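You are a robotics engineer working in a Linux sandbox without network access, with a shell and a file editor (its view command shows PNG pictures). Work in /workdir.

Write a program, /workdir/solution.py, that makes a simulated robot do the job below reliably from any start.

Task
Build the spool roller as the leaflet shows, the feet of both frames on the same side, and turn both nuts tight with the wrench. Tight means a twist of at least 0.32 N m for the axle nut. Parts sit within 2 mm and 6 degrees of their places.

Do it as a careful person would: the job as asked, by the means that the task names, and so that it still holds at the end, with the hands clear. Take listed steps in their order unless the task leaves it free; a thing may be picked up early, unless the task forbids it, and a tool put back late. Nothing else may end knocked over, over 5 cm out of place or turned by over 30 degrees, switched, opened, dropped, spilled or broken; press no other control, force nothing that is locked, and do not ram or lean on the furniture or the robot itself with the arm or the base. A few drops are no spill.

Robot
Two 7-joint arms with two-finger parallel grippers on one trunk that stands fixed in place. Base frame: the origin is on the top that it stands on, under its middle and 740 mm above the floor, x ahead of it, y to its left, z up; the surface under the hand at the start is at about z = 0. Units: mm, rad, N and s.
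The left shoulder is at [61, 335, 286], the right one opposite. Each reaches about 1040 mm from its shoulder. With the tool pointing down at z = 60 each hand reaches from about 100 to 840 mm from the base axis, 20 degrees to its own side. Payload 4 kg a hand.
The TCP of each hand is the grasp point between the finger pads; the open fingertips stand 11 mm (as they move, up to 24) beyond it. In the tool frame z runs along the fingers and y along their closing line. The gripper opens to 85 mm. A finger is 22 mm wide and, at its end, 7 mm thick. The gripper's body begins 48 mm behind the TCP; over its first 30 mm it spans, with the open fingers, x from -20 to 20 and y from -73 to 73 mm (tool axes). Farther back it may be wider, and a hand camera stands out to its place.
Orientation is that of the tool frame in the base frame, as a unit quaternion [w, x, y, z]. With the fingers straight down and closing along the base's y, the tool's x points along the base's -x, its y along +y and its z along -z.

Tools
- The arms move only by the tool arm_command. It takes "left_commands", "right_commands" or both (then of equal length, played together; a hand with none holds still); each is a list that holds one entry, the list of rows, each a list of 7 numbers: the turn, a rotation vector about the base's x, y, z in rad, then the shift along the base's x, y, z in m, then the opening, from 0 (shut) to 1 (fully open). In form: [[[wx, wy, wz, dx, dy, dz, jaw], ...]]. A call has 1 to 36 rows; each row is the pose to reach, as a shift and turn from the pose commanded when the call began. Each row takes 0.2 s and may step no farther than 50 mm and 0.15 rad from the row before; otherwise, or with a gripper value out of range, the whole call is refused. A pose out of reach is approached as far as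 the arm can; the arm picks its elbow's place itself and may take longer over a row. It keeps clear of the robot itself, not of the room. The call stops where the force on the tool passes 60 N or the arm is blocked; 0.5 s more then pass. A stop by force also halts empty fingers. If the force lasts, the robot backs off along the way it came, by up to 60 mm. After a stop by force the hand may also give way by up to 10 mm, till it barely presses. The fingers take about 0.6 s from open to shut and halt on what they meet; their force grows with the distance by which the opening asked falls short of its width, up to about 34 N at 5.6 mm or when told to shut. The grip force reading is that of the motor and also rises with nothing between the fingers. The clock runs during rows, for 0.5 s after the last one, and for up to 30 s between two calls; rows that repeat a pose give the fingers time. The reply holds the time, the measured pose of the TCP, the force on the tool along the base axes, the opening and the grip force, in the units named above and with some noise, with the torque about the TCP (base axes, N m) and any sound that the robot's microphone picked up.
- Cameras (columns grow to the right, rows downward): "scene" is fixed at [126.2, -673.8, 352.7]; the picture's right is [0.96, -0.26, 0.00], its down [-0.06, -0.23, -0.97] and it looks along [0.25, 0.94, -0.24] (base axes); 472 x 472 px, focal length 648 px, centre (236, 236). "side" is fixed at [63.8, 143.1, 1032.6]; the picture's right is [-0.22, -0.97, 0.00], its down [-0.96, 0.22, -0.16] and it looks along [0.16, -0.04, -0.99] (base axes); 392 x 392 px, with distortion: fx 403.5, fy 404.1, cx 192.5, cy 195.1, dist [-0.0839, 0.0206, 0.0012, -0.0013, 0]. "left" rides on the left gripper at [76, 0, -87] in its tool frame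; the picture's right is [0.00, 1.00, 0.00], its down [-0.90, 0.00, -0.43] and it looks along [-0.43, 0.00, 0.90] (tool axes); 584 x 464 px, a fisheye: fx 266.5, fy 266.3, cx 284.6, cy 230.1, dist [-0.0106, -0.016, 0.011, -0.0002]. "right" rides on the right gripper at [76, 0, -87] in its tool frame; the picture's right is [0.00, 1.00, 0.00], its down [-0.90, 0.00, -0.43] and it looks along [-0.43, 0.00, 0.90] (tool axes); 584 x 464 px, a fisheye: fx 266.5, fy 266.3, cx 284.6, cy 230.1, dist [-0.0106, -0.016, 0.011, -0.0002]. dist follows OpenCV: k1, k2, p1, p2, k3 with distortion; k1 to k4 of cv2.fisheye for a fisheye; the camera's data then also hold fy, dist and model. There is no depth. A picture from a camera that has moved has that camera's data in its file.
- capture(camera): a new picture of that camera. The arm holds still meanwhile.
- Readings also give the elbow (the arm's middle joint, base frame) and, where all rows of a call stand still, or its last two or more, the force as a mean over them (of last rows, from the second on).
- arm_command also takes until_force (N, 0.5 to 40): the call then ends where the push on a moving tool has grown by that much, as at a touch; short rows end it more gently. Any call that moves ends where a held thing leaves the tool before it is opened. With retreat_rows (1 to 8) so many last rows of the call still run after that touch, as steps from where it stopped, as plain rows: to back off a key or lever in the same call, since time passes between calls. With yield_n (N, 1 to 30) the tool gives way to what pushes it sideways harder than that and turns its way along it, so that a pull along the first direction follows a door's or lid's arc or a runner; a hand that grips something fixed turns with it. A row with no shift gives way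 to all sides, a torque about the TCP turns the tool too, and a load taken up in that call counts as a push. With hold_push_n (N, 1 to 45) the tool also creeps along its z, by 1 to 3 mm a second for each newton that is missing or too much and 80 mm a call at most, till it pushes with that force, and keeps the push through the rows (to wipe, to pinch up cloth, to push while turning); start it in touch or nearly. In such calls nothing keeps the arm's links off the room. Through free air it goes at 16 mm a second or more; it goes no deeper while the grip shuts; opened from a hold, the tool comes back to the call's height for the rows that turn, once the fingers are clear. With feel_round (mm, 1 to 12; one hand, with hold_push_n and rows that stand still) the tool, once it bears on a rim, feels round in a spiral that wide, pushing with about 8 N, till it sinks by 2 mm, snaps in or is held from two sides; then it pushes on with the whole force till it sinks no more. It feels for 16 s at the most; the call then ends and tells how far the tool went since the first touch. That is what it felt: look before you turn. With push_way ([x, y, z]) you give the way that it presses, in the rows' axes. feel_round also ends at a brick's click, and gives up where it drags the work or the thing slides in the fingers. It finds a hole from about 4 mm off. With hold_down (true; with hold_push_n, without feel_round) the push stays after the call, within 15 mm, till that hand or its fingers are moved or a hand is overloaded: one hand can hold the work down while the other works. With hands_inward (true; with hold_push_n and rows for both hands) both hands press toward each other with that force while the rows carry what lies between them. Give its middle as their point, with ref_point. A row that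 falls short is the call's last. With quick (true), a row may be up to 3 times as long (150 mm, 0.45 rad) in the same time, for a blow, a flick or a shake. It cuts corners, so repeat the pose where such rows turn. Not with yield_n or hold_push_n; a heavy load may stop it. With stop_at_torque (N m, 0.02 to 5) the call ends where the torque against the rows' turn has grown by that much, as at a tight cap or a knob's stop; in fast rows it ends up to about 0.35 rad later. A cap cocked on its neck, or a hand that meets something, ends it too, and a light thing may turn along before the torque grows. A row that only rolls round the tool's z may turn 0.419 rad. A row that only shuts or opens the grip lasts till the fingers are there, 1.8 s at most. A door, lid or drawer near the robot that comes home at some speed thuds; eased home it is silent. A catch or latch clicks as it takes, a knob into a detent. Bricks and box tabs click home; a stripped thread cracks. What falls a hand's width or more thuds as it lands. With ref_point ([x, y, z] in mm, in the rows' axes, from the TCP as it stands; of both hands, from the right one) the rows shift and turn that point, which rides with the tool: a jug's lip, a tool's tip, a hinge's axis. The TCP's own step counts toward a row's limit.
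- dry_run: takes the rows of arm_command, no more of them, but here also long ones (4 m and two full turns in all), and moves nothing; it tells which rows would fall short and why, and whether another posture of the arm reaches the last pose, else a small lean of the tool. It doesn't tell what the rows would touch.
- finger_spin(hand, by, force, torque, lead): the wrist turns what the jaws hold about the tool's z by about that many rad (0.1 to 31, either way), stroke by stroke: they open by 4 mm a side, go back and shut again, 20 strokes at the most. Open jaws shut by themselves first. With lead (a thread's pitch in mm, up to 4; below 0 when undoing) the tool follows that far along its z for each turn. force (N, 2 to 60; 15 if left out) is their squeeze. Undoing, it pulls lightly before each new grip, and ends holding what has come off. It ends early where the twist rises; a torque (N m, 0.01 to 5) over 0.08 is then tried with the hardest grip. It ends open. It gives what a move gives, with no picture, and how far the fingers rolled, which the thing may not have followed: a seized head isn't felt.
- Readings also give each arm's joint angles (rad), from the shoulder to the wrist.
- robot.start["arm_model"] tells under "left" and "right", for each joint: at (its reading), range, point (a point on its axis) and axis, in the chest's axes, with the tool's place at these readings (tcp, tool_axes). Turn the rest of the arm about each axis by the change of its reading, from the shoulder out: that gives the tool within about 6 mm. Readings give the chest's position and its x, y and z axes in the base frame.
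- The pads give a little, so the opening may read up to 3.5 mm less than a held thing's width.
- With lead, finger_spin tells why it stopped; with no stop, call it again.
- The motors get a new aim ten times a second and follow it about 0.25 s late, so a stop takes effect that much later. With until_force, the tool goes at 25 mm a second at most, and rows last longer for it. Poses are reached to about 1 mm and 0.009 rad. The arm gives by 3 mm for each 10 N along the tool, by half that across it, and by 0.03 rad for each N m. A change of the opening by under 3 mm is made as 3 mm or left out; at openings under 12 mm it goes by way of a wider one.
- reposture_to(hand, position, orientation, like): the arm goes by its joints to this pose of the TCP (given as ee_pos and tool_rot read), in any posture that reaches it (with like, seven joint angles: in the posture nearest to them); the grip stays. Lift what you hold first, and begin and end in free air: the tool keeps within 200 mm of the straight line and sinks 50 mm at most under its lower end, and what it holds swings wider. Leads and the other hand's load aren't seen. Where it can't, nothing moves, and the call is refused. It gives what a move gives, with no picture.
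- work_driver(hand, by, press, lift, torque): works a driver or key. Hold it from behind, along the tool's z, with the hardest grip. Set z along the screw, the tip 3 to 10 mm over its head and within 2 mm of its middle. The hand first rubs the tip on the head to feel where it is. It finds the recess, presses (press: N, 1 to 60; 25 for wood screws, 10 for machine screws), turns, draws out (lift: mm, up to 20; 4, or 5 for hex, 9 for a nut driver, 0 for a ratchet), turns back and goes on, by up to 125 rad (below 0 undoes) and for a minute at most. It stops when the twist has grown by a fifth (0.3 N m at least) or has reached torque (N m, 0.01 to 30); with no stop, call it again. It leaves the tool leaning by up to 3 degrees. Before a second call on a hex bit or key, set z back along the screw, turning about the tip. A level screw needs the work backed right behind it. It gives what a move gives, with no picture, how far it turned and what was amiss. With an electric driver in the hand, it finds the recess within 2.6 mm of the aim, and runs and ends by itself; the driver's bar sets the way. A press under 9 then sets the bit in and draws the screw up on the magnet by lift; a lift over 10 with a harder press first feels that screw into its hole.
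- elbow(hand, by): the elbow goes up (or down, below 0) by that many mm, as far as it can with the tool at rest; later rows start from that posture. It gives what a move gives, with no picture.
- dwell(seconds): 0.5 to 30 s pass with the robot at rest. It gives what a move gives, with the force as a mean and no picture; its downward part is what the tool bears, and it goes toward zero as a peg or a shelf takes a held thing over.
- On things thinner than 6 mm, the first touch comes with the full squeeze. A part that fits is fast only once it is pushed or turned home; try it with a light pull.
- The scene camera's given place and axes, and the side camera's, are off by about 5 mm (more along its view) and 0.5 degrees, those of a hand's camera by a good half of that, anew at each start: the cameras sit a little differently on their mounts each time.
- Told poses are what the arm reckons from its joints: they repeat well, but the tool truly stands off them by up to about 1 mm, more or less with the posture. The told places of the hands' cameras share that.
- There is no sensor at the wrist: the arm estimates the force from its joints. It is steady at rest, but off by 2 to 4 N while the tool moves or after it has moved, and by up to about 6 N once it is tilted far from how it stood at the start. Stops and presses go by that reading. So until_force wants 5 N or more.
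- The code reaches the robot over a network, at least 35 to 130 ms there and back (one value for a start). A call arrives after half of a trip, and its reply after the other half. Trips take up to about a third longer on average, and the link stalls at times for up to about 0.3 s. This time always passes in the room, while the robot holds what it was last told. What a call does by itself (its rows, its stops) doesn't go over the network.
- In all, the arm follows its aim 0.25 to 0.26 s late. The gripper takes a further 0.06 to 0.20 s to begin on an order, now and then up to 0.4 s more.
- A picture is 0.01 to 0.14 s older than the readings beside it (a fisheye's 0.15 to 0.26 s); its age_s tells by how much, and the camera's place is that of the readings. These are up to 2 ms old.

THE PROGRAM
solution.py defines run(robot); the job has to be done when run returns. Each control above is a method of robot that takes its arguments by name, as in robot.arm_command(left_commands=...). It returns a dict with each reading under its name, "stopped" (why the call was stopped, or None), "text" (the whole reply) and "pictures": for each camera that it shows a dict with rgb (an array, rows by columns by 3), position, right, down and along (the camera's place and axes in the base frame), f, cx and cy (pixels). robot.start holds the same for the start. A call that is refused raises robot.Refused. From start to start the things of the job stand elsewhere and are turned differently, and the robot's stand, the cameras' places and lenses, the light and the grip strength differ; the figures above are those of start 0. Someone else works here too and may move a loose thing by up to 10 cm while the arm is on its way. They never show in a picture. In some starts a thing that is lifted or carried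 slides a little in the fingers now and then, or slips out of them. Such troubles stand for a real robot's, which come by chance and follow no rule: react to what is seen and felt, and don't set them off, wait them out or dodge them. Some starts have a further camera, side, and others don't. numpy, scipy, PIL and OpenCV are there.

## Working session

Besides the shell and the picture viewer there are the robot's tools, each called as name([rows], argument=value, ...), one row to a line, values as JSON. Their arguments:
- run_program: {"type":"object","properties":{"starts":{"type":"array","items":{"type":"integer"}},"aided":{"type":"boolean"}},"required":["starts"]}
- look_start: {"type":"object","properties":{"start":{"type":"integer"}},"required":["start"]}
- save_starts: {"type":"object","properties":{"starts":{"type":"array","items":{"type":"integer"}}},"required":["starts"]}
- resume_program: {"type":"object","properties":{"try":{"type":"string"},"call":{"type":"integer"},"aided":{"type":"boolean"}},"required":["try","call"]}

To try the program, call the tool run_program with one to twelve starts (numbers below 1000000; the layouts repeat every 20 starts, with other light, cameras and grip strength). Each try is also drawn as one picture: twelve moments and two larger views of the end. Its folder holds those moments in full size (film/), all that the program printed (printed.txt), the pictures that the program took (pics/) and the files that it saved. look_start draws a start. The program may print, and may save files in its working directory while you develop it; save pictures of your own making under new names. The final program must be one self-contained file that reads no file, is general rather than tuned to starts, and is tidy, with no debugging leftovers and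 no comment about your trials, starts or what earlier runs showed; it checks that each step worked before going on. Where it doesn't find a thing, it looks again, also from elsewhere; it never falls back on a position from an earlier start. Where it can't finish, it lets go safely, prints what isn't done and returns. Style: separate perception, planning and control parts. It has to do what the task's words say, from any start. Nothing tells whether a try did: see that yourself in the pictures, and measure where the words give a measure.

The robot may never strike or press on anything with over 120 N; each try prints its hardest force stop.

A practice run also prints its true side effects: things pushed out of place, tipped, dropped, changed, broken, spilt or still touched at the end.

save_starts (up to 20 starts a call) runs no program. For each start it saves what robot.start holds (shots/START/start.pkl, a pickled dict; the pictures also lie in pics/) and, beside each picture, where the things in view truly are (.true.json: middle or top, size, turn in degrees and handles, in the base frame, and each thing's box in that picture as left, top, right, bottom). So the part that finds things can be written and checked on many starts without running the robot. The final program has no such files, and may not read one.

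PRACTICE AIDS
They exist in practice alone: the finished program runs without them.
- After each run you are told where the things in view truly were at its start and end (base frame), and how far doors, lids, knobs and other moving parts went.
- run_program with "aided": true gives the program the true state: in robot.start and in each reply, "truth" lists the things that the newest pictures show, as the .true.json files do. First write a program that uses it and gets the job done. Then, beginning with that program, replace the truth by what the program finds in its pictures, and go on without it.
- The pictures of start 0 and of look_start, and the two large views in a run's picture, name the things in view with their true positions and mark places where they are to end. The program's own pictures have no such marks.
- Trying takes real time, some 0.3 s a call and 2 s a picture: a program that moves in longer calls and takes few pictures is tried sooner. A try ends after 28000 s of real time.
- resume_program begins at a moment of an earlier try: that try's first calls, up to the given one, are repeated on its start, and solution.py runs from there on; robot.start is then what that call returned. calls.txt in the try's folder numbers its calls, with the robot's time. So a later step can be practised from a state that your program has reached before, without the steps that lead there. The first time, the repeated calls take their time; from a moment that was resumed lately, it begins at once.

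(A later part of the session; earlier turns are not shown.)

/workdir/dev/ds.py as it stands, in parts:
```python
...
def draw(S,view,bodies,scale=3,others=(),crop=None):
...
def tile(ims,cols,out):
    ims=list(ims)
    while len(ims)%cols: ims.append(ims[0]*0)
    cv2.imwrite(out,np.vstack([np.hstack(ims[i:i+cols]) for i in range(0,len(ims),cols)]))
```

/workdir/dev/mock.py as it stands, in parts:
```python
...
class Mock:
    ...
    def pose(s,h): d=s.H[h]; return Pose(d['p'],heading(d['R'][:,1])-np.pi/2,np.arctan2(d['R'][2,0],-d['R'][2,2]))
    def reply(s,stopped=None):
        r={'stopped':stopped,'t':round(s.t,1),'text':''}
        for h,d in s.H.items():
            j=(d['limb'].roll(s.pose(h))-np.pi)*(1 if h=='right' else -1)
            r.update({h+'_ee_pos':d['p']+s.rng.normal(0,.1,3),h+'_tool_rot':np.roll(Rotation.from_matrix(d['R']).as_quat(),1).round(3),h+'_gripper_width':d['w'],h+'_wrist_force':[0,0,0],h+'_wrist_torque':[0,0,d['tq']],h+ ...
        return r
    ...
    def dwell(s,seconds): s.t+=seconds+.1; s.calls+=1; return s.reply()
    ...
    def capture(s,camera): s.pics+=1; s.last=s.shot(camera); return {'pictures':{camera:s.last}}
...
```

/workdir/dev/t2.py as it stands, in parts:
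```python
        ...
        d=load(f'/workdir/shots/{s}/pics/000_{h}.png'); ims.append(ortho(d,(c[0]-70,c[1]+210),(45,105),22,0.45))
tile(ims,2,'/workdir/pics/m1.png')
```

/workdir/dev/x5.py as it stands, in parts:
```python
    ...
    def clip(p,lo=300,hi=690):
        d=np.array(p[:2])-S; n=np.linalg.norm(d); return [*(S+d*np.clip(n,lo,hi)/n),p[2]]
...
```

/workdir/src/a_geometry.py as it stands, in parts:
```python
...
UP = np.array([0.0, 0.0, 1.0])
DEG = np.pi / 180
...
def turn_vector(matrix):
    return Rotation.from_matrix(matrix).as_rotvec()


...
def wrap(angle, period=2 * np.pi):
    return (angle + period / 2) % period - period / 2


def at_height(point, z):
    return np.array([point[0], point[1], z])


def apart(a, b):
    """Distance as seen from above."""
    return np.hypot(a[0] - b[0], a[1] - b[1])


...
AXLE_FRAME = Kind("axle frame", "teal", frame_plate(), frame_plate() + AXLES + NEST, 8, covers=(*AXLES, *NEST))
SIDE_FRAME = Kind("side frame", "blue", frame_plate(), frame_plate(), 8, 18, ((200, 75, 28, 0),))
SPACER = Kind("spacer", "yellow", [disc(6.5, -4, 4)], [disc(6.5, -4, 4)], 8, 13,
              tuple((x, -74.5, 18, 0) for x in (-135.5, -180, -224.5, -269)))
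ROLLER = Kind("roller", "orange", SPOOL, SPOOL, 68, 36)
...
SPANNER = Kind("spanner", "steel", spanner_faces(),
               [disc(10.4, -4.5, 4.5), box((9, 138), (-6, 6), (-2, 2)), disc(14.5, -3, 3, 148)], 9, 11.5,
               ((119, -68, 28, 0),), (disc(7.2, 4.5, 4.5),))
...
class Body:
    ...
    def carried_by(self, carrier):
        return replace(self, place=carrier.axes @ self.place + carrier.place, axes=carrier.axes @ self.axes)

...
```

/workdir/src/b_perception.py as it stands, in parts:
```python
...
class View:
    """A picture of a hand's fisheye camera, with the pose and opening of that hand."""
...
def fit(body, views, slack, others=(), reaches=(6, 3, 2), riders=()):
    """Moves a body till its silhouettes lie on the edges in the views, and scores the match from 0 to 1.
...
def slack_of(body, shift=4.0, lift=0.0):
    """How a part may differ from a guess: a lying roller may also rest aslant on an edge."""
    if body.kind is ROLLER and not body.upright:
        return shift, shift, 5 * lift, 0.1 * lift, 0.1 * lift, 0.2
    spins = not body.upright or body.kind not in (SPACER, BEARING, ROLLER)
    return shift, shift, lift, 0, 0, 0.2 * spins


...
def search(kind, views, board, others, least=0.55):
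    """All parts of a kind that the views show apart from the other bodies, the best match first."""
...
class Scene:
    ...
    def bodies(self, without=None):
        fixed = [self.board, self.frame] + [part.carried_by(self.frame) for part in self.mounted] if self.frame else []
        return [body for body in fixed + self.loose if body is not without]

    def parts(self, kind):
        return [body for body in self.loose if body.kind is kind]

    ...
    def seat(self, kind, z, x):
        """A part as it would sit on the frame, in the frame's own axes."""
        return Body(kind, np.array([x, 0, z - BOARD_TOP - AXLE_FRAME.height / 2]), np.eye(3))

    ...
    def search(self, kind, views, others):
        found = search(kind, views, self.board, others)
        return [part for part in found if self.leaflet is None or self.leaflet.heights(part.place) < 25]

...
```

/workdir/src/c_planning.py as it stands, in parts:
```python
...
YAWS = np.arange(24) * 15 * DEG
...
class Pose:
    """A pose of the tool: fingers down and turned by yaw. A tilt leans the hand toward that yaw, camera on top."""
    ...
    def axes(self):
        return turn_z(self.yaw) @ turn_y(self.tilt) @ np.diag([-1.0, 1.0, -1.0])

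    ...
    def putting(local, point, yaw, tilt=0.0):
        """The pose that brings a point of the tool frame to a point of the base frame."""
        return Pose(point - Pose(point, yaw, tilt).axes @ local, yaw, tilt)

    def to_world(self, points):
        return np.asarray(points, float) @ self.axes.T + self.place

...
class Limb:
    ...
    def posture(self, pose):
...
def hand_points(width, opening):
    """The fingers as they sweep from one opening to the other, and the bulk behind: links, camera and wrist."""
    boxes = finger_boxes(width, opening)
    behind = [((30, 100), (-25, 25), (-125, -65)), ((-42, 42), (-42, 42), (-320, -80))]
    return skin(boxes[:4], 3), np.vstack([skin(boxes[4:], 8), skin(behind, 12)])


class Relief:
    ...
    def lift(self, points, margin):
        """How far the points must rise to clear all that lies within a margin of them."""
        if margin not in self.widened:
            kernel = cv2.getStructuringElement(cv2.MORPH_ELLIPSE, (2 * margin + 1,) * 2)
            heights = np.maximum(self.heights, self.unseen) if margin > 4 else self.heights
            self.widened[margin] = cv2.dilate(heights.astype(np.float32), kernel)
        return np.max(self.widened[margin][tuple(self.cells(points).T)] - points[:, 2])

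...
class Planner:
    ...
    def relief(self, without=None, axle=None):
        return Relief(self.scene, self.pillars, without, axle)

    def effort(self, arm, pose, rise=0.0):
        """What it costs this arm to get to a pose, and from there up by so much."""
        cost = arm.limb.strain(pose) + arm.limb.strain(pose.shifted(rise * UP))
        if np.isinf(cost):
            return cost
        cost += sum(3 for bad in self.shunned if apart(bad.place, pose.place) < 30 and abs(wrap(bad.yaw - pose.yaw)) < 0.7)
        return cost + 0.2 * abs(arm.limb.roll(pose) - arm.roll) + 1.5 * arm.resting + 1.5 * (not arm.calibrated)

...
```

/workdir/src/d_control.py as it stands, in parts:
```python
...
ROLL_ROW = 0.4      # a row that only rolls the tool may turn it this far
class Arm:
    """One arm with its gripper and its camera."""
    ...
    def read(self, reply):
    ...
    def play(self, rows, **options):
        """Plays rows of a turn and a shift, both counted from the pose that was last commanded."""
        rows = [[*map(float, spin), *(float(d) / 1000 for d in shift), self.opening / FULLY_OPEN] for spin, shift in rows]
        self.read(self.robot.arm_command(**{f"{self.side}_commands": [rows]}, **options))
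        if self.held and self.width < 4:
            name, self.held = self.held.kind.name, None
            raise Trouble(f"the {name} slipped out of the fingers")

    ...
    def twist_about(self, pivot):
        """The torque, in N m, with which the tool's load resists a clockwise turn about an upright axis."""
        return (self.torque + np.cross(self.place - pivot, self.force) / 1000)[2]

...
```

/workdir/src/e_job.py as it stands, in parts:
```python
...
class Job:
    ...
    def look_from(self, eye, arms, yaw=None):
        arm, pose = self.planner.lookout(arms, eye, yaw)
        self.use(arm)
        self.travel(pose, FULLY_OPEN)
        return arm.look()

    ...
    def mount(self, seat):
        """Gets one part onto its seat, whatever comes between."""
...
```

```bash
cd /workdir && cat > dev/z_dev.py <<'E'
# ---- development hooks
import os, sys, pickle, time, traceback
np.set_printoptions(precision=2, suppress=True, linewidth=250)
START = int(os.getcwd().split('start')[-1].split('_')[0]) if 'start' in os.getcwd() else 0
DEV = dict(t=0, job=None, truth=[], looks=[], line=[], recov=0, calls=0)
LOG = open('log.txt', 'w', buffering=1)
def log(*a): print('%6.1f' % DEV['t'], *a, file=LOG)
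def brief(s): DEV['line'].append(s); log('##', s)
def chain():
    f, out = sys._getframe(2), []
    while f and len(out) < 4:
        n = f.f_code.co_name
        if n not in ('follow', 'move', 'play', 'w', '<listcomp>') and not n.startswith('_'): out.append(n)
        f = f.f_back
    return '<'.join(out)
_read = Arm.read
def _r(self, reply):
    DEV['t'] = reply.get('t', 0); DEV['calls'] += 1; _read(self, reply); p = self.pose
    extra = [l for l in reply.get('text', '').split('\n') if l and not l.startswith(('t:', 'left_', 'right_', 'chest', 'stopped', 'truth'))]
    log(self.side[0], chain(), self.place, 'y%.1f t%.1f r%.0f' % (p.yaw / DEG, p.tilt / DEG, self.roll / DEG), 'F', self.force, 'T', self.torque, 'w', self.width, (self.stopped or '')[:90], extra or '')
Arm.read = _r
def snap(b): return b and (b.kind.name, b.place.copy(), b.axes.copy(), b.score)
def _look(self):
    self.read(self.robot.dwell(seconds=0.5)); r = self.robot.capture(camera=self.side); pic = r['pictures'][self.side]
    tr = r.get('truth') or []; DEV['truth'] = tr['things'] if isinstance(tr, dict) else tr; sc = DEV['job'].scene
    DEV['looks'].append(dict(side=self.side, t=DEV['t'], why=chain(), tcp=self.place, w=self.width, pic={k: v for k, v in pic.items() if k != 'rgb'}, mount=dict(self.mount.__dict__),
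        frame=snap(sc.frame), board=snap(sc.board), loose=[snap(b) for b in sc.loose], mounted=[snap(b) for b in sc.mounted], held=snap(self.held), truth=DEV['truth'], leaflet=sc.leaflet and sc.leaflet.__dict__))
    pickle.dump(DEV['looks'], open('looks.pkl', 'wb')); log('look', len(DEV['looks']) - 1)
    return View(pic, self.place, self.width, self.mount)
Arm.look = _look
TN = {'spacer': 'axle spacer', 'roller': 'flanged roller', 'bearing': 'skate bearing', 'nut': 'axle nut', 'side frame': 'side frame', 'spanner': 'spanner', 'axle frame': 'axle frame'}
def vs(b):
    c = b.to_world([76 if b.kind is SPANNER else 0, -9 if b.kind in (SIDE_FRAME, AXLE_FRAME) else 0, 52 * (b.kind is AXLE_FRAME)])
    T = [t for t in DEV['truth'] if t['name'] == TN[b.kind.name]]
    t = min(T, key=lambda t: np.linalg.norm(c - t['centre']), default=None)
    return f'{b.kind.name} {b.place} {"up" if b.upright else "lying"} s{b.score:.2f}' + (f' truth-est {t["centre"] - c} tilt {t["tilt"]}' if t else '')
def wrapm(cls, name, after):
    f = getattr(cls, name)
    def w(self, *a, **k):
        r = f(self, *a, **k); after(self, r, *a); return r
    setattr(cls, name, w)
wrapm(Scene, 'look_again', lambda s, r, p, v: log('look_again', r and vs(r), r and 'moved %.1f' % apart(r.place, p.place)) or ((r is None or apart(r.place, p.place) > 6) and brief('MOVED(%s)' % (r and round(apart(r.place, p.place))))))
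wrapm(Scene, 'refit_frame', lambda s, r, *a: log('refit', r, vs(s.frame), 'yaw %.2f' % (s.frame.yaw / DEG)) or (r or brief('NOFRAME')))
wrapm(Scene, 'in_hand', lambda s, r, h, v: log('in_hand', h.place, '->', r.place, vs(r.carried_by(v.hand[0]))) or (np.linalg.norm(r.place - h.place) > 1.5 and brief('HAND%.1f' % np.linalg.norm(r.place - h.place))))
wrapm(Scene, 'height_over', lambda s, r, seat, v: log('height', vs(replace(seat.carried_by(s.frame)))) or brief('h-' if r is None else 'h%.1f' % r))
wrapm(Job, 'survey', lambda s, r: [log('part', vs(b)) for b in s.scene.loose] and log(s.scene.leaflet) or brief('found%d%s' % (len(s.scene.loose), '' if s.scene.leaflet else ' NOLEAFLET')))
wrapm(Job, 'calibrate', lambda s, r, v: log('mount', s.arm.mount.place, turn_vector(s.arm.mount.told_axes.T @ s.arm.mount.axes) / DEG))
wrapm(Job, 'find_axle', lambda s, r, g, e: apart(r.place, g.place) > 0.1 and brief('PROBE%.1f' % apart(r.place, g.place)))
wrapm(Job, 'push', lambda s, r, *a: log('push ended', r) or (abs(r) > 2 and brief('PUSH%.1f' % r)))
_pick = Job.pick
def _p(self, part, g):
    brief(f'|{g.arm.side[0]}{part.kind.name[:4]}{"" if g.direct else "*"}' + (f'/{g.pose.tilt / DEG:.0f}' if g.pose.tilt else '')); log('grasp', g.pose, g.held.place, g.cost); _pick(self, part, g)
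Job.pick = _p
_recover = Job.recover
class Abort(Exception): pass
def _rec(self, trouble):
    brief(f'[{trouble}]'); DEV['recov'] += 1
    if DEV['recov'] > MAX_RECOV: raise Abort()
    _recover(self, trouble)
Job.recover = _rec
_init = Job.__init__
def _i(self, robot): DEV['job'] = self; _init(self, robot)
Job.__init__ = _i
MAX_RECOV = 5
_run, _print = run, print
def print(*a, **k): _print(*a, **k) if k else log('PRINT', *a) or (a[0].startswith('Trying') or brief(a[0][:70]))
def run(robot):
    t0 = time.time()
    try: _run(robot)
    except Abort: brief('ABORT')
    except Exception: brief(traceback.format_exc()[-700:])
    _print(' '.join(DEV['line']), 't=%.0f wall=%.0f' % (DEV['t'], time.time() - t0))
E
cat > dev/y1.py <<'E'
# experiment: nut and spanner variants
def _turn_tight(self, pivot):
    arm = self.arm; free = arm.twist_about(pivot); out = []; y0 = arm.pose.yaw
    limit = 2.2 if self.tight and START % 2 else 0.7
    for _ in range(70):
        arm.play([(-0.04 * UP, np.zeros(3))] * 2, ref_point=[float(v) for v in pivot - arm.place])
        out.append('%.2f:%.2f' % (wrap(y0 - arm.pose.yaw), arm.twist_about(pivot) - free)); log('twist', out[-1], arm.twist_about(pivot))
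        if arm.twist_about(pivot) - free > limit or wrap(y0 - arm.pose.yaw) > 2.0: break
    brief('twist ' + out[-1])
    arm.play([(0.06 * UP, np.zeros(3))], ref_point=[float(v) for v in pivot - arm.place])
Job.turn_tight = _turn_tight
_spin = Arm.spin
def _s(self, angle, step=ROLL_ROW, **o):
    if o:
        slow = DEV.get('turned', 0) > 27 and START % 3
        o = dict(stop_at_torque=(0.1, 0.07, 0.12)[START % 3]); step = 0.14 if slow else step
        if slow: angle = min(angle, 35.9 * 0.14)
    try: r = _spin(self, angle, step, **o)
    except self.robot.Refused as e:
        brief('REFUSED ' + str(e)[:150]); r = _spin(self, np.clip(angle, -3, 3), 0.14, **o)
    if o:
        DEV['turned'] = DEV.get('turned', 0) + r; log('turned', DEV['turned'])
        if self.stopped: brief('snug%.1f' % DEV['turned']); DEV['turned'] = 0
    return r
Arm.spin = _s
E
sleep 120; cat /tmp/m1.txt /tmp/m2.txt | grep -v "^The spool" | sed -E 's/ i[0-9.]+>[0-9.]+//g; s/\{0.*//' | cut -c1-330
```

```text
== layout 0
   r:spac h0.1 r:spac h-0.1 r:bear h91.4 h-0.6 r:bear h91.0 h-0.1 r:roll h1.0 r:roll h0.8 r:bear/8 h29.0 h-0.1 r:bear/16 h28.6 h0.0 r:spac* r:spac* r:spac h-0.0 r:spac* r:spac* r:spac h0.5 r:side h0.4 r:nut h1.0 r:nut h1.3 r:span
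   t 720 calls 450 pics 62 cpu 94 [[26, 34, 65, 96, 104, 112, 120], [26, 34, 65, 96, 104, 112, 120]] 
== layout 2
   r:spac h0.3 r:spac h-0.1 r:bear h91.3 h-0.1 r:bear h91.4 h-0.4 r:roll h0.5 r:roll h0.4 r:bear h28.8 h0.1 r:bear h28.6 h-0.3 l:spac h0.4 l:spac* l:spac h0.3 l:side/8 h-0.0 l:nut h1.1 l:nut h0.9 l:span
   t 698 calls 432 pics 67 cpu 66 [[26, 34, 65, 96, 104, 112, 120], [26, 34, 65, 96, 104, 112, 120]] 
== layout 3
Trying again: the roller could not be taken.
Trying again: the roller could not be taken.
Trying again: the roller could not be taken.
Trying again: the roller could not be taken.
Trying again: the roller could not be taken.
Trying again: the roller could not be taken.
Trying again: the roller could not be taken.
Not done: a roller could not be mounted.
   r:spac h0.4 r:spac h0.1 r:bear h91.5 h0.1 r:bear h91.3 h-0.5 r:roll h0.6 r:roll* r:roll* r:roll* r:roll* r:roll* r:roll* r:roll* r:roll* h- h- h- r:roll* r:roll* r:roll* r:roll* r:roll* r:roll* r:roll* r:roll* h- h- h- r:roll* r:roll* r:roll* r:roll* r:roll* r:roll* r:roll* r:roll* h- h- h- r:roll* r:roll* r:roll* r:roll* r:r
   t 1416 calls 769 pics 105 cpu 164 [[26, 34, 65], [26, 34]] {}
== layout 4
Trying again: no spacer was found.
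Trying again: no spacer was found.
   fail spacer [193.67  11.33   6.5 ] [0. 1. 0.] [305. -40. 104.]
   r:spac h-0.0 r:spac h-0.1 r:bear h91.4 h0.2 r:bear h91.6 h-0.7 l:roll h0.3 l:roll h0.7 l:bear h29.1 h0.2 l:bear/-8 h28.6 h0.2 l:spac h0.2 h- h- h- h- h- h-
   t 735 calls 418 pics 132 cpu 99 [[26, 34, 65, 96, 104], [26, 34, 65, 96]] {}
== layout 5
Trying again: the nut turns without end.
   r:spac h0.3 r:spac h0.3 r:bear h91.3 h-0.4 r:bear h91.2 h-0.2 r:roll h1.0 r:roll* r:roll*/-30 r:roll h0.4 r:bear h28.8 h0.1 r:bear h28.8 h-0.2 r:spac/-8 h0.2 r:spac h0.3 r:side h-0.0 r:nut h1.6 r:nut h4.2 r:span
   t 721 calls 455 pics 60 cpu 50 [[26, 34, 65, 96, 104, 112, 120], [26, 34, 65, 96, 104, 112, 124]] 
== layout 6
Trying again: found no way to push the part down.
Trying again: found no way to push the part down.
Trying again: found no way to push the part down.
Trying again: found no way to push the part down.
Trying again: found no way to push the part down.
Trying again: found no way to push the part down.
Not done: a bearing could not be mounted.
   r:spac h0.2 r:spac h0.3 r:bear h91.4 h-0.6 r:bear h91.5 h21.4 h21.5 h21.4 h21.4 h21.4 h21.5
   t 196 calls 129 pics 30 cpu 20 [[26, 34], [26, 56]] {}
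 h0.7 r:nut h0.8 l:nut h0.3
   t 1518 calls 808 pics 220 cpu 213 [[26, 34, 65, 96, 104, 112, 120], [26, 34, 65, 96, 104, 112, 120]] {}
== layout 14
Trying again: no spacer was found.
Trying again: no spacer was found.
Trying again: no spacer was found.
Trying again: no spacer was found.
Trying again: no spacer was found.
Trying again: no spacer was found.
Trying again: no spacer was found.
Not done: a spacer could not be mounted.
   r:spac h0.0 r:spac h-0.0 r:bear h91.4 h-0.1 r:bear h91.3 h-0.5 r:roll h0.7 r:roll h1.0 r:bear h29.0 h-0.0 r:bear h28.8 h0.1 r:spac/-8 h0.2 h- h- h- h- h- h- h- h- h- h- h- h- h- h- h- h- h- h- h- h- h-
   t 1374 calls 728 pics 272 cpu 246 [[26, 34, 65, 96, 104], [26, 34, 65, 96]] {}
== layout 11
Trying again: no spacer was found.
Trying again: no spacer was found.
Trying again: no spacer was found.
Trying again: no spacer was found.
Trying again: no spacer was found.
Trying again: no spacer was found.
Trying again: no spacer was found.
Not done: a spacer could not be mounted.
   r:spac h0.0 r:spac h-0.1 r:bear h91.5 h-0.1 r:bear h91.6 h-0.5 r:roll h0.1 r:roll* r:roll*/-42 r:roll h0.4 r:bear h28.7 h0.2 r:bear h28.8 h-0.1 r:spac h0.3 h- h- h- h- h- h- h- h- h- h- h- h- h- h- h- h- h- h- h- h- h-
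   t 1117 calls 654 pics 241 cpu 181 [[26, 34, 65, 96, 104], [26, 34, 65, 96]] {}
== layout 8
   r:spac h0.3 r:spac h0.2 r:bear h91.5 h0.1 r:bear h91.3 h-0.0 r:roll h0.8 l:roll*/-36 l:roll h0.9 r:bear h28.8 h-0.1 r:bear h28.8 h0.2 r:spac/8 h0.5 r:spac/8 h0.1 r:side h0.1 r:nut h0.9 l:nut h0.6 l:span
   t 701 calls 433 pics 67 cpu 51 [[26, 34, 65, 96, 104, 112, 120], [26, 34, 65, 96, 104, 112, 120]] 
== layout 9
```

```bash
cd /workdir && cat > dev/t4.py <<'E'
from mock import *
def mk(n):
    m=Mock(n); job=Job(m); sc=job.scene; sc.__dict__.update(m.sc.__dict__); sc.loose=list(sc.loose); sc.leaflet=replace(sc.leaflet,half_width=255)
    for a in job.arms: a.calibrated=True; a.roll=np.pi; a.resting=a.side=='left'
    return m,job,sc,job.planner
m,job,sc,P=mk(6)
pt=at_height(sc.frame.to_world([50,0,0]),37); R=P.relief(axle=pt); print(pt,[b.place for b in sc.parts(ROLLER)])
for yaw in YAWS:
    pose=Pose.putting(np.array([-11,0,24.4]),pt,yaw,34*DEG); f,b=(pose.to_world(x) for x in hand_points(11,23))
    print(round(yaw/DEG),[round(P.effort(a,pose,103),1) for a in job.arms],round(R.lift(b,6)),round(R.lift(f,0)),job.arms[0].limb.posture(pose))
ims=[]
for n,c in ((14,(410,208)),(11,(233,49)),(4,(186,189))):
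    m,job,sc,P=mk(n); t=min(sc.parts(SPACER),key=lambda b:apart(b.place,c)); sc.loose.remove(t); job.arm.opening=85
    v=job.look_from(at_height(t.place,312)+[-30,-30,0],job.arms[:1]); print(n,t.place,v.eye,[(b.place,b.score,b.upright) for b in search(SPACER,[v],sc.board,sc.bodies(),0.1)],fit(t,[v],slack_of(t),sc.bodies()).score)
    ims.append(draw(S,v,[t],6,sc.bodies(),(t.place,150)))
tile(ims,3,'/workdir/pics/m1.png')
E
cd dev; python3 t4.py
```

```text
[ 255. -140.   37.] [array([388., 175.,  34.]), array([ 306., -163.,   48.])]
0 [inf, np.float64(2.0)] 18 -17 [422.41   1.03   0.31   6.04 421.04 372.9 ]
15 [inf, np.float64(2.0)] 18 -17 [440.5    1.09   0.2    6.11 439.18 366.84]
30 [inf, np.float64(2.0)] 18 -18 [451.51   1.12   0.1    6.19 450.22 349.1 ]
45 [inf, np.float64(2.0)] 18 -17 [455.21   1.14   0.     6.28 453.93 320.88]
60 [inf, np.float64(2.0)] 20 -17 [451.53   1.12  -0.1    0.09 450.25 284.1 ]
75 [inf, np.float64(2.0)] 10 -17 [440.56   1.09  -0.2    0.17 439.24 241.27]
90 [inf, np.float64(2.7)] 10 -17 [422.5    1.03  -0.31   0.25 421.12 195.3 ]
105 [np.float64(inf), inf] 10 -17 [397.72   0.95  -0.43   0.3  396.26 149.33]
120 [np.float64(inf), inf] 20 -18 [366.76   0.86  -0.57   0.33 365.18 106.5 ]
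135 [np.float64(inf), np.float64(3.8)] 9 -18 [330.32   0.76  -0.75   0.31 328.56  69.72]
150 [inf, inf] -42 -18 [289.32   0.66  -1.01   0.23 287.31  41.5 ]
165 [inf, inf] -42 -17 [245.01   0.6   -1.38   0.04 242.63  23.76]
180 [inf, inf] -42 -17 [199.23   0.62  -1.86   6.04 196.3   17.7 ]
195 [inf, inf] -42 -17 [155.2    0.81  -2.36   5.81 151.41  23.76]
210 [inf, inf] 1695 -17 [119.45   1.24  -2.76   5.83 114.49  41.5 ]
225 [inf, np.float64(3.2)] -3 -17 [104.45   1.83  -3.14   6.28  98.74  69.72]
240 [inf, np.float64(2.0)] 1695 -18 [119.34   1.24   2.76   0.46 114.37 106.5 ]
255 [inf, np.float64(3.0)] 18 -17 [155.03   0.81   2.36   0.47 151.24 149.33]
270 [inf, inf] 18 -17 [199.06   0.62   1.86   0.24 196.12 195.3 ]
285 [np.float64(inf), inf] 18 -17 [244.83   0.6    1.38   6.25 242.45 241.27]
300 [np.float64(inf), inf] 18 -17 [289.16   0.66   1.01   6.06 287.14 284.1 ]
315 [np.float64(inf), inf] 12 -17 [330.17   0.76   0.76   5.97 328.41 320.88]
330 [np.float64(inf), np.float64(2.8)] 6 -18 [366.63   0.86   0.57   5.96 365.04 349.1 ]
345 [np.float64(inf), np.float64(2.0)] 12 -17 [397.61   0.95   0.43   5.98 396.15 366.84]
14 [410. 208.  18.] [379.97 177.98 311.9 ] [] 0.9275771250477034
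11 [233.  49.   4.] [202.97  19.   311.9 ] [] 0.9373304034213358
4 [186. 189.   4.] [155.97 159.02 311.9 ] [] 0.9518333703253781
```

View /workdir/pics/m1.png

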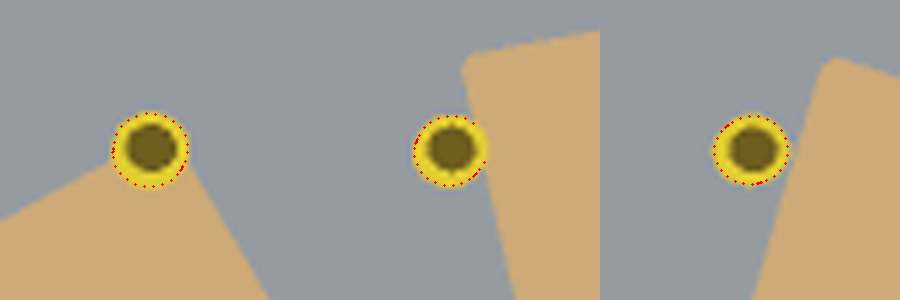

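```bash
cd /workdir && ls && wc -l src/*.py dev/*.py
```

```text
__pycache__
build.sh
dev
pics
runs
shots
solution.py
src
start0
summ.py
   245 src/a_geometry.py
   482 src/b_perception.py
   399 src/c_planning.py
   105 src/d_control.py
   438 src/e_job.py
    19 dev/cam.py
    32 dev/ds.py
   184 dev/mock.py
    15 dev/mont.py
    19 dev/t1.py
     7 dev/t2.py
    14 dev/t3.py
    16 dev/t4.py
    16 dev/t_cal.py
    14 dev/t_plan.py
    15 dev/t_surv.py
    22 dev/x1.py
    12 dev/x2.py
    41 dev/x3.py
    62 dev/x4.py
    33 dev/x5.py
    36 dev/xlib.py
    25 dev/y1.py
    72 dev/z_dev.py
  2323 total
```

```bash
cd /workdir && cat src/a_geometry.py
```

```text
"""Builds the spool roller from its kit and tightens both nuts with the spanner.

Lengths are in mm, angles in rad, forces in N; poses are in the robot's base frame.
The parts of this file: geometry and the kit, perception, planning, control, the job.
"""
import itertools
from dataclasses import dataclass, field, replace
from functools import cached_property, lru_cache

import cv2
import numpy as np
from scipy import ndimage
from scipy.spatial.transform import Rotation

# ======================================================================================
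# Geometry and the kit
# ======================================================================================

UP = np.array([0.0, 0.0, 1.0])
DEG = np.pi / 180


class Trouble(Exception):
    """A step did not work."""


def turn(vector):
    return Rotation.from_rotvec(np.asarray(vector, float)).as_matrix()


def turn_vector(matrix):
    return Rotation.from_matrix(matrix).as_rotvec()


def turn_z(angle):
    return turn(UP * angle)


def turn_y(angle):
    return turn([0, angle, 0])


def unit(vectors):
    return vectors / np.maximum(np.linalg.norm(vectors, axis=-1, keepdims=True), 1e-9)


def heading(vector):
    return np.arctan2(vector[1], vector[0])


def way(angle):
    return np.array([np.cos(angle), np.sin(angle), 0.0])


def wrap(angle, period=2 * np.pi):
    return (angle + period / 2) % period - period / 2


def at_height(point, z):
    return np.array([point[0], point[1], z])


def apart(a, b):
    """Distance as seen from above."""
    return np.hypot(a[0] - b[0], a[1] - b[1])


class Prism:
    """A convex outline (counter-clockwise, in its body's xy plane) drawn out along z."""

    def __init__(self, outline, low, high):
        self.outline, self.low, self.high = np.array(outline, float), low, high
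        count = len(self.outline)
        edges = np.roll(self.outline, -1, axis=0) - self.outline
        sides = unit(np.c_[edges[:, 1], -edges[:, 0], np.zeros(count)])
        self.normals = np.vstack([sides, UP, -UP])
        self.offsets = np.r_[np.sum(sides[:, :2] * self.outline, axis=1), high, -low]
        self.corners = np.vstack([np.c_[self.outline, np.full(count, z)] for z in (low, high)])

    def entry(self, eye, rays):
        """How far along each ray from the eye the prism begins; infinite where it is missed."""
        slope = rays @ self.normals.T
        along = (self.offsets - self.normals @ eye) / np.where(abs(slope) < 1e-9, 1e-9, slope)
        enter = np.where(slope < 0, along, -np.inf).max(axis=1)
        leave = np.where(slope >= 0, along, np.inf).min(axis=1)
        return np.where((enter <= leave + 1e-6) & (leave > 0), enter, np.inf)

    def contour(self, eye, step):
        """Points of the silhouette seen from the eye: their tangents, their outward directions,
        and how wide the side face looks that lies between each of them and the nearer end face."""
        count = len(self.outline)
        facing = self.normals @ eye > self.offsets
        sides, here = facing[:count], np.arange(count)
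        ahead = (here + 1) % count
        pairs = np.vstack([np.c_[here, ahead][sides != facing[count + 1]],
                           np.c_[here, ahead][sides != facing[count]] + count,
                           np.c_[here, here + count][sides != np.roll(sides, 1)]])
        starts, spans = self.corners[pairs[:, 0]], np.diff(self.corners[pairs], axis=1)[:, 0]
        shares = np.ceil(np.linalg.norm(spans, axis=1) / step).astype(int)
        edge = np.repeat(np.arange(len(pairs)), shares)
        part = (np.arange(len(edge)) - np.repeat(np.cumsum(shares) - shares, shares) + 0.5) / shares[edge]
        points, tangents = starts[edge] + part[:, None] * spans[edge], unit(spans[edge])
        outward = unit(np.cross(tangents, points - eye))
        outward *= np.sign(np.sum(outward * (points - self.corners.mean(axis=0)), axis=1))[:, None]
        farther = facing[count] & (points[:, 2] == self.low) | facing[count + 1] & (points[:, 2] == self.high)
        return points, tangents, outward, farther * (self.high - self.low) * abs(outward[:, 2])


def circle(radius, count):
    angles = np.arange(count) * 2 * np.pi / count
    return radius * np.c_[np.cos(angles), np.sin(angles), np.zeros(count)]


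def disc(radius, low, high, x=0.0, y=0.0, corners=24):
    return Prism(circle(radius, corners)[:, :2] + [x, y], low, high)


def box(x, y, z):
    return Prism([(x[0], y[0]), (x[1], y[0]), (x[1], y[1]), (x[0], y[1])], *z)


def frame_plate():
    """Either frame: x runs through its two holes, and its feet point along -y."""
    foot = np.array([(48.0, -32), (72, -32), (64, -14), (36, -14)])
    return [box((36, 64), (-14, 14), (-4, 4)), box((-64, -36), (-14, 14), (-4, 4)),
            box((-36, 36), (-14, 4), (-4, 4)), Prism(foot, -4, 4), Prism(foot[::-1] * [-1, 1], -4, 4)]


def spanner_faces():
    """The upper faces of ring, handle and jaw: the origin lies in the ring, x runs along the handle."""
    stations = [(8, 5.8), (30, 5.2), (70, 5.6), (110, 6.8), (138, 8.8)]
    handle = [Prism([(a, -p), (b, -q), (b, q), (a, p)], 2, 2) for (a, p), (b, q) in zip(stations, stations[1:])]
    return [disc(10.4, 4.5, 4.5), *handle, disc(14.3, 3, 3, 148)]


@dataclass(eq=False)
class Kind:
    name: str
    colour: str             # the colour feature that sets it off
    seen: list              # the prisms that show this colour
    solid: list             # the prisms that take up room
    height: float = 0.0
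    width: float = 0.0      # between the fingers
    holders: tuple = ()     # where the board has a peg or rest for it: x, y, height of its middle, yaw
    holes: tuple = ()       # rims in its upper face inside which the colour ends
    covers: tuple = ()      # those of its solid prisms that may hide the coloured ones

    @cached_property
    def corners(self):
        return np.vstack([prism.corners for prism in self.solid])


BOARD_TOP = 14.0
AXLE_TIP = 126.0
AXLE_X = (-50.0, 50.0)
THREAD_PITCH = 1.25

AXLES = [disc(4, 4, 108, x, corners=12) for x in AXLE_X]
NEST = [box(x, y, (-4, 3)) for x, y in (((-31, 31), (4.3, 12)), ((-31, 31), (-22, -14.3)),
                                        ((64.3, 72), (-13, 10)), ((-72, -64.3), (-13, 10)))]
SPOOL = [disc(18, -34, -30), disc(16, -30, 30), disc(18, 30, 34)]
AXLE_FRAME = Kind("axle frame", "teal", frame_plate(), frame_plate() + AXLES + NEST, 8, covers=(*AXLES, *NEST))
SIDE_FRAME = Kind("side frame", "blue", frame_plate(), frame_plate(), 8, 18, ((200, 75, 28, 0),))
SPACER = Kind("spacer", "yellow", [disc(6.5, -4, 4)], [disc(6.5, -4, 4)], 8, 13,
              tuple((x, -74.5, 18, 0) for x in (-135.5, -180, -224.5, -269)))
ROLLER = Kind("roller", "orange", SPOOL, SPOOL, 68, 36)
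BEARING = Kind("bearing", "red", [disc(9.1, 3.5, 3.5)], [disc(11, -3.5, 3.5)], 7, 22,
               tuple((x, -15, 22.5, 0) for x in (-118, -168, -218, -268)), (disc(6.1, 3.5, 3.5),))
NUT = Kind("nut", "steel", [disc(7.5, 3.25, 3.25, corners=6)], [disc(7.5, -3.25, 3.25, corners=6)], 6.5, 13,
           tuple((x, 0, 25.25, 30 * DEG) for x in (150, 205)))
SPANNER = Kind("spanner", "steel", spanner_faces(),
               [disc(10.4, -4.5, 4.5), box((9, 138), (-6, 6), (-2, 2)), disc(14.5, -3, 3, 148)], 9, 11.5,
               ((119, -68, 28, 0),), (disc(7.2, 4.5, 4.5),))
PLANK = box((-300, 300), (-110, 110), (-7, 7))
FIXTURES = ([disc(3.5, 7, 18, x, y, 8) for x, y, *_ in BEARING.holders + NUT.holders]
            + [disc(3.5, 7, 15, x, y, 8) for x, y, *_ in SPACER.holders]
            + [box((x - 5, x + 5), (-81, -55), (7, 19)) for x in (160, 228)]
            + [box((x - 5, x + 5), (57, 83), (7, 17)) for x in (178, 222)])
BOARD = Kind("board", "wood", [PLANK], [PLANK, *FIXTURES], BOARD_TOP)

# The leaflet's steps: each kind of part with the height of its middle, and where along the frame it goes.
STEPS = [(SPACER, 26.0, AXLE_X), (BEARING, 33.5, AXLE_X), (ROLLER, 65.0, AXLE_X), (BEARING, 96.5, AXLE_X),
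         (SPACER, 104.0, AXLE_X), (SIDE_FRAME, 112.0, (0.0,)), (NUT, 119.25, AXLE_X)]


@dataclass(eq=False)
class Body:
    kind: Kind
    place: np.ndarray
    axes: np.ndarray
    score: float = 0.0

    def to_world(self, points):
        return np.asarray(points, float) @ self.axes.T + self.place

    def to_local(self, points):
        return (points - self.place) @ self.axes

    def corners(self):
        return self.to_world(self.kind.corners)

    def entry(self, eye, rays, prisms=None):
        eye, rays = self.to_local(eye), rays @ self.axes
        return np.min([prism.entry(eye, rays) for prism in prisms or self.kind.solid], axis=0)

    def within(self, carrier):
        """The same body in the axes of something that has a place and axes."""
        return replace(self, place=(self.place - carrier.place) @ carrier.axes, axes=carrier.axes.T @ self.axes)

    def carried_by(self, carrier):
        return replace(self, place=carrier.axes @ self.place + carrier.place, axes=carrier.axes @ self.axes)

    @property
    def upright(self):
        return abs(self.axes[2, 2]) > 0.9

    @property
    def yaw(self):
        return heading(self.axes[:, 0])


def beyond_board(board, points):
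    """How far points lie outside the board as seen from above; below zero where they are over it."""
    return np.max(abs(board.to_local(points)[..., :2]) - PLANK.outline.max(axis=0), axis=-1)


def floor_under(board, point):
    return BOARD_TOP if beyond_board(board, point) < 1.5 else 0.0


def finger_reach(width):
    """How far the fingertips stand beyond the TCP at this opening."""
    return np.sqrt(57.5 ** 2 - (width / 2 - 5.6) ** 2) - 33.1


def finger_boxes(width, wider=0.0):
    """Pads, finger backs and links from this opening to a wider one, as ranges along the tool's x, y and z."""
    tip, inner, outer = finger_reach(width), width / 2, max(width, wider) / 2
    one_side = [((-11, 11), (inner, outer + 7.5), (tip - 18, tip)),
                ((-12, 12), (inner, outer + 15), (tip - 38, tip - 18)),
                ((-19, 19), (inner, outer + 31), (tip - 60, tip - 38)),
                ((-20, 20), (0, max(outer + 31, 62)), (-100, min(tip - 60, -42)))]
    return [(x, side, z) for x, y, z in one_side for side in (y, (-y[1], -y[0]))]
```

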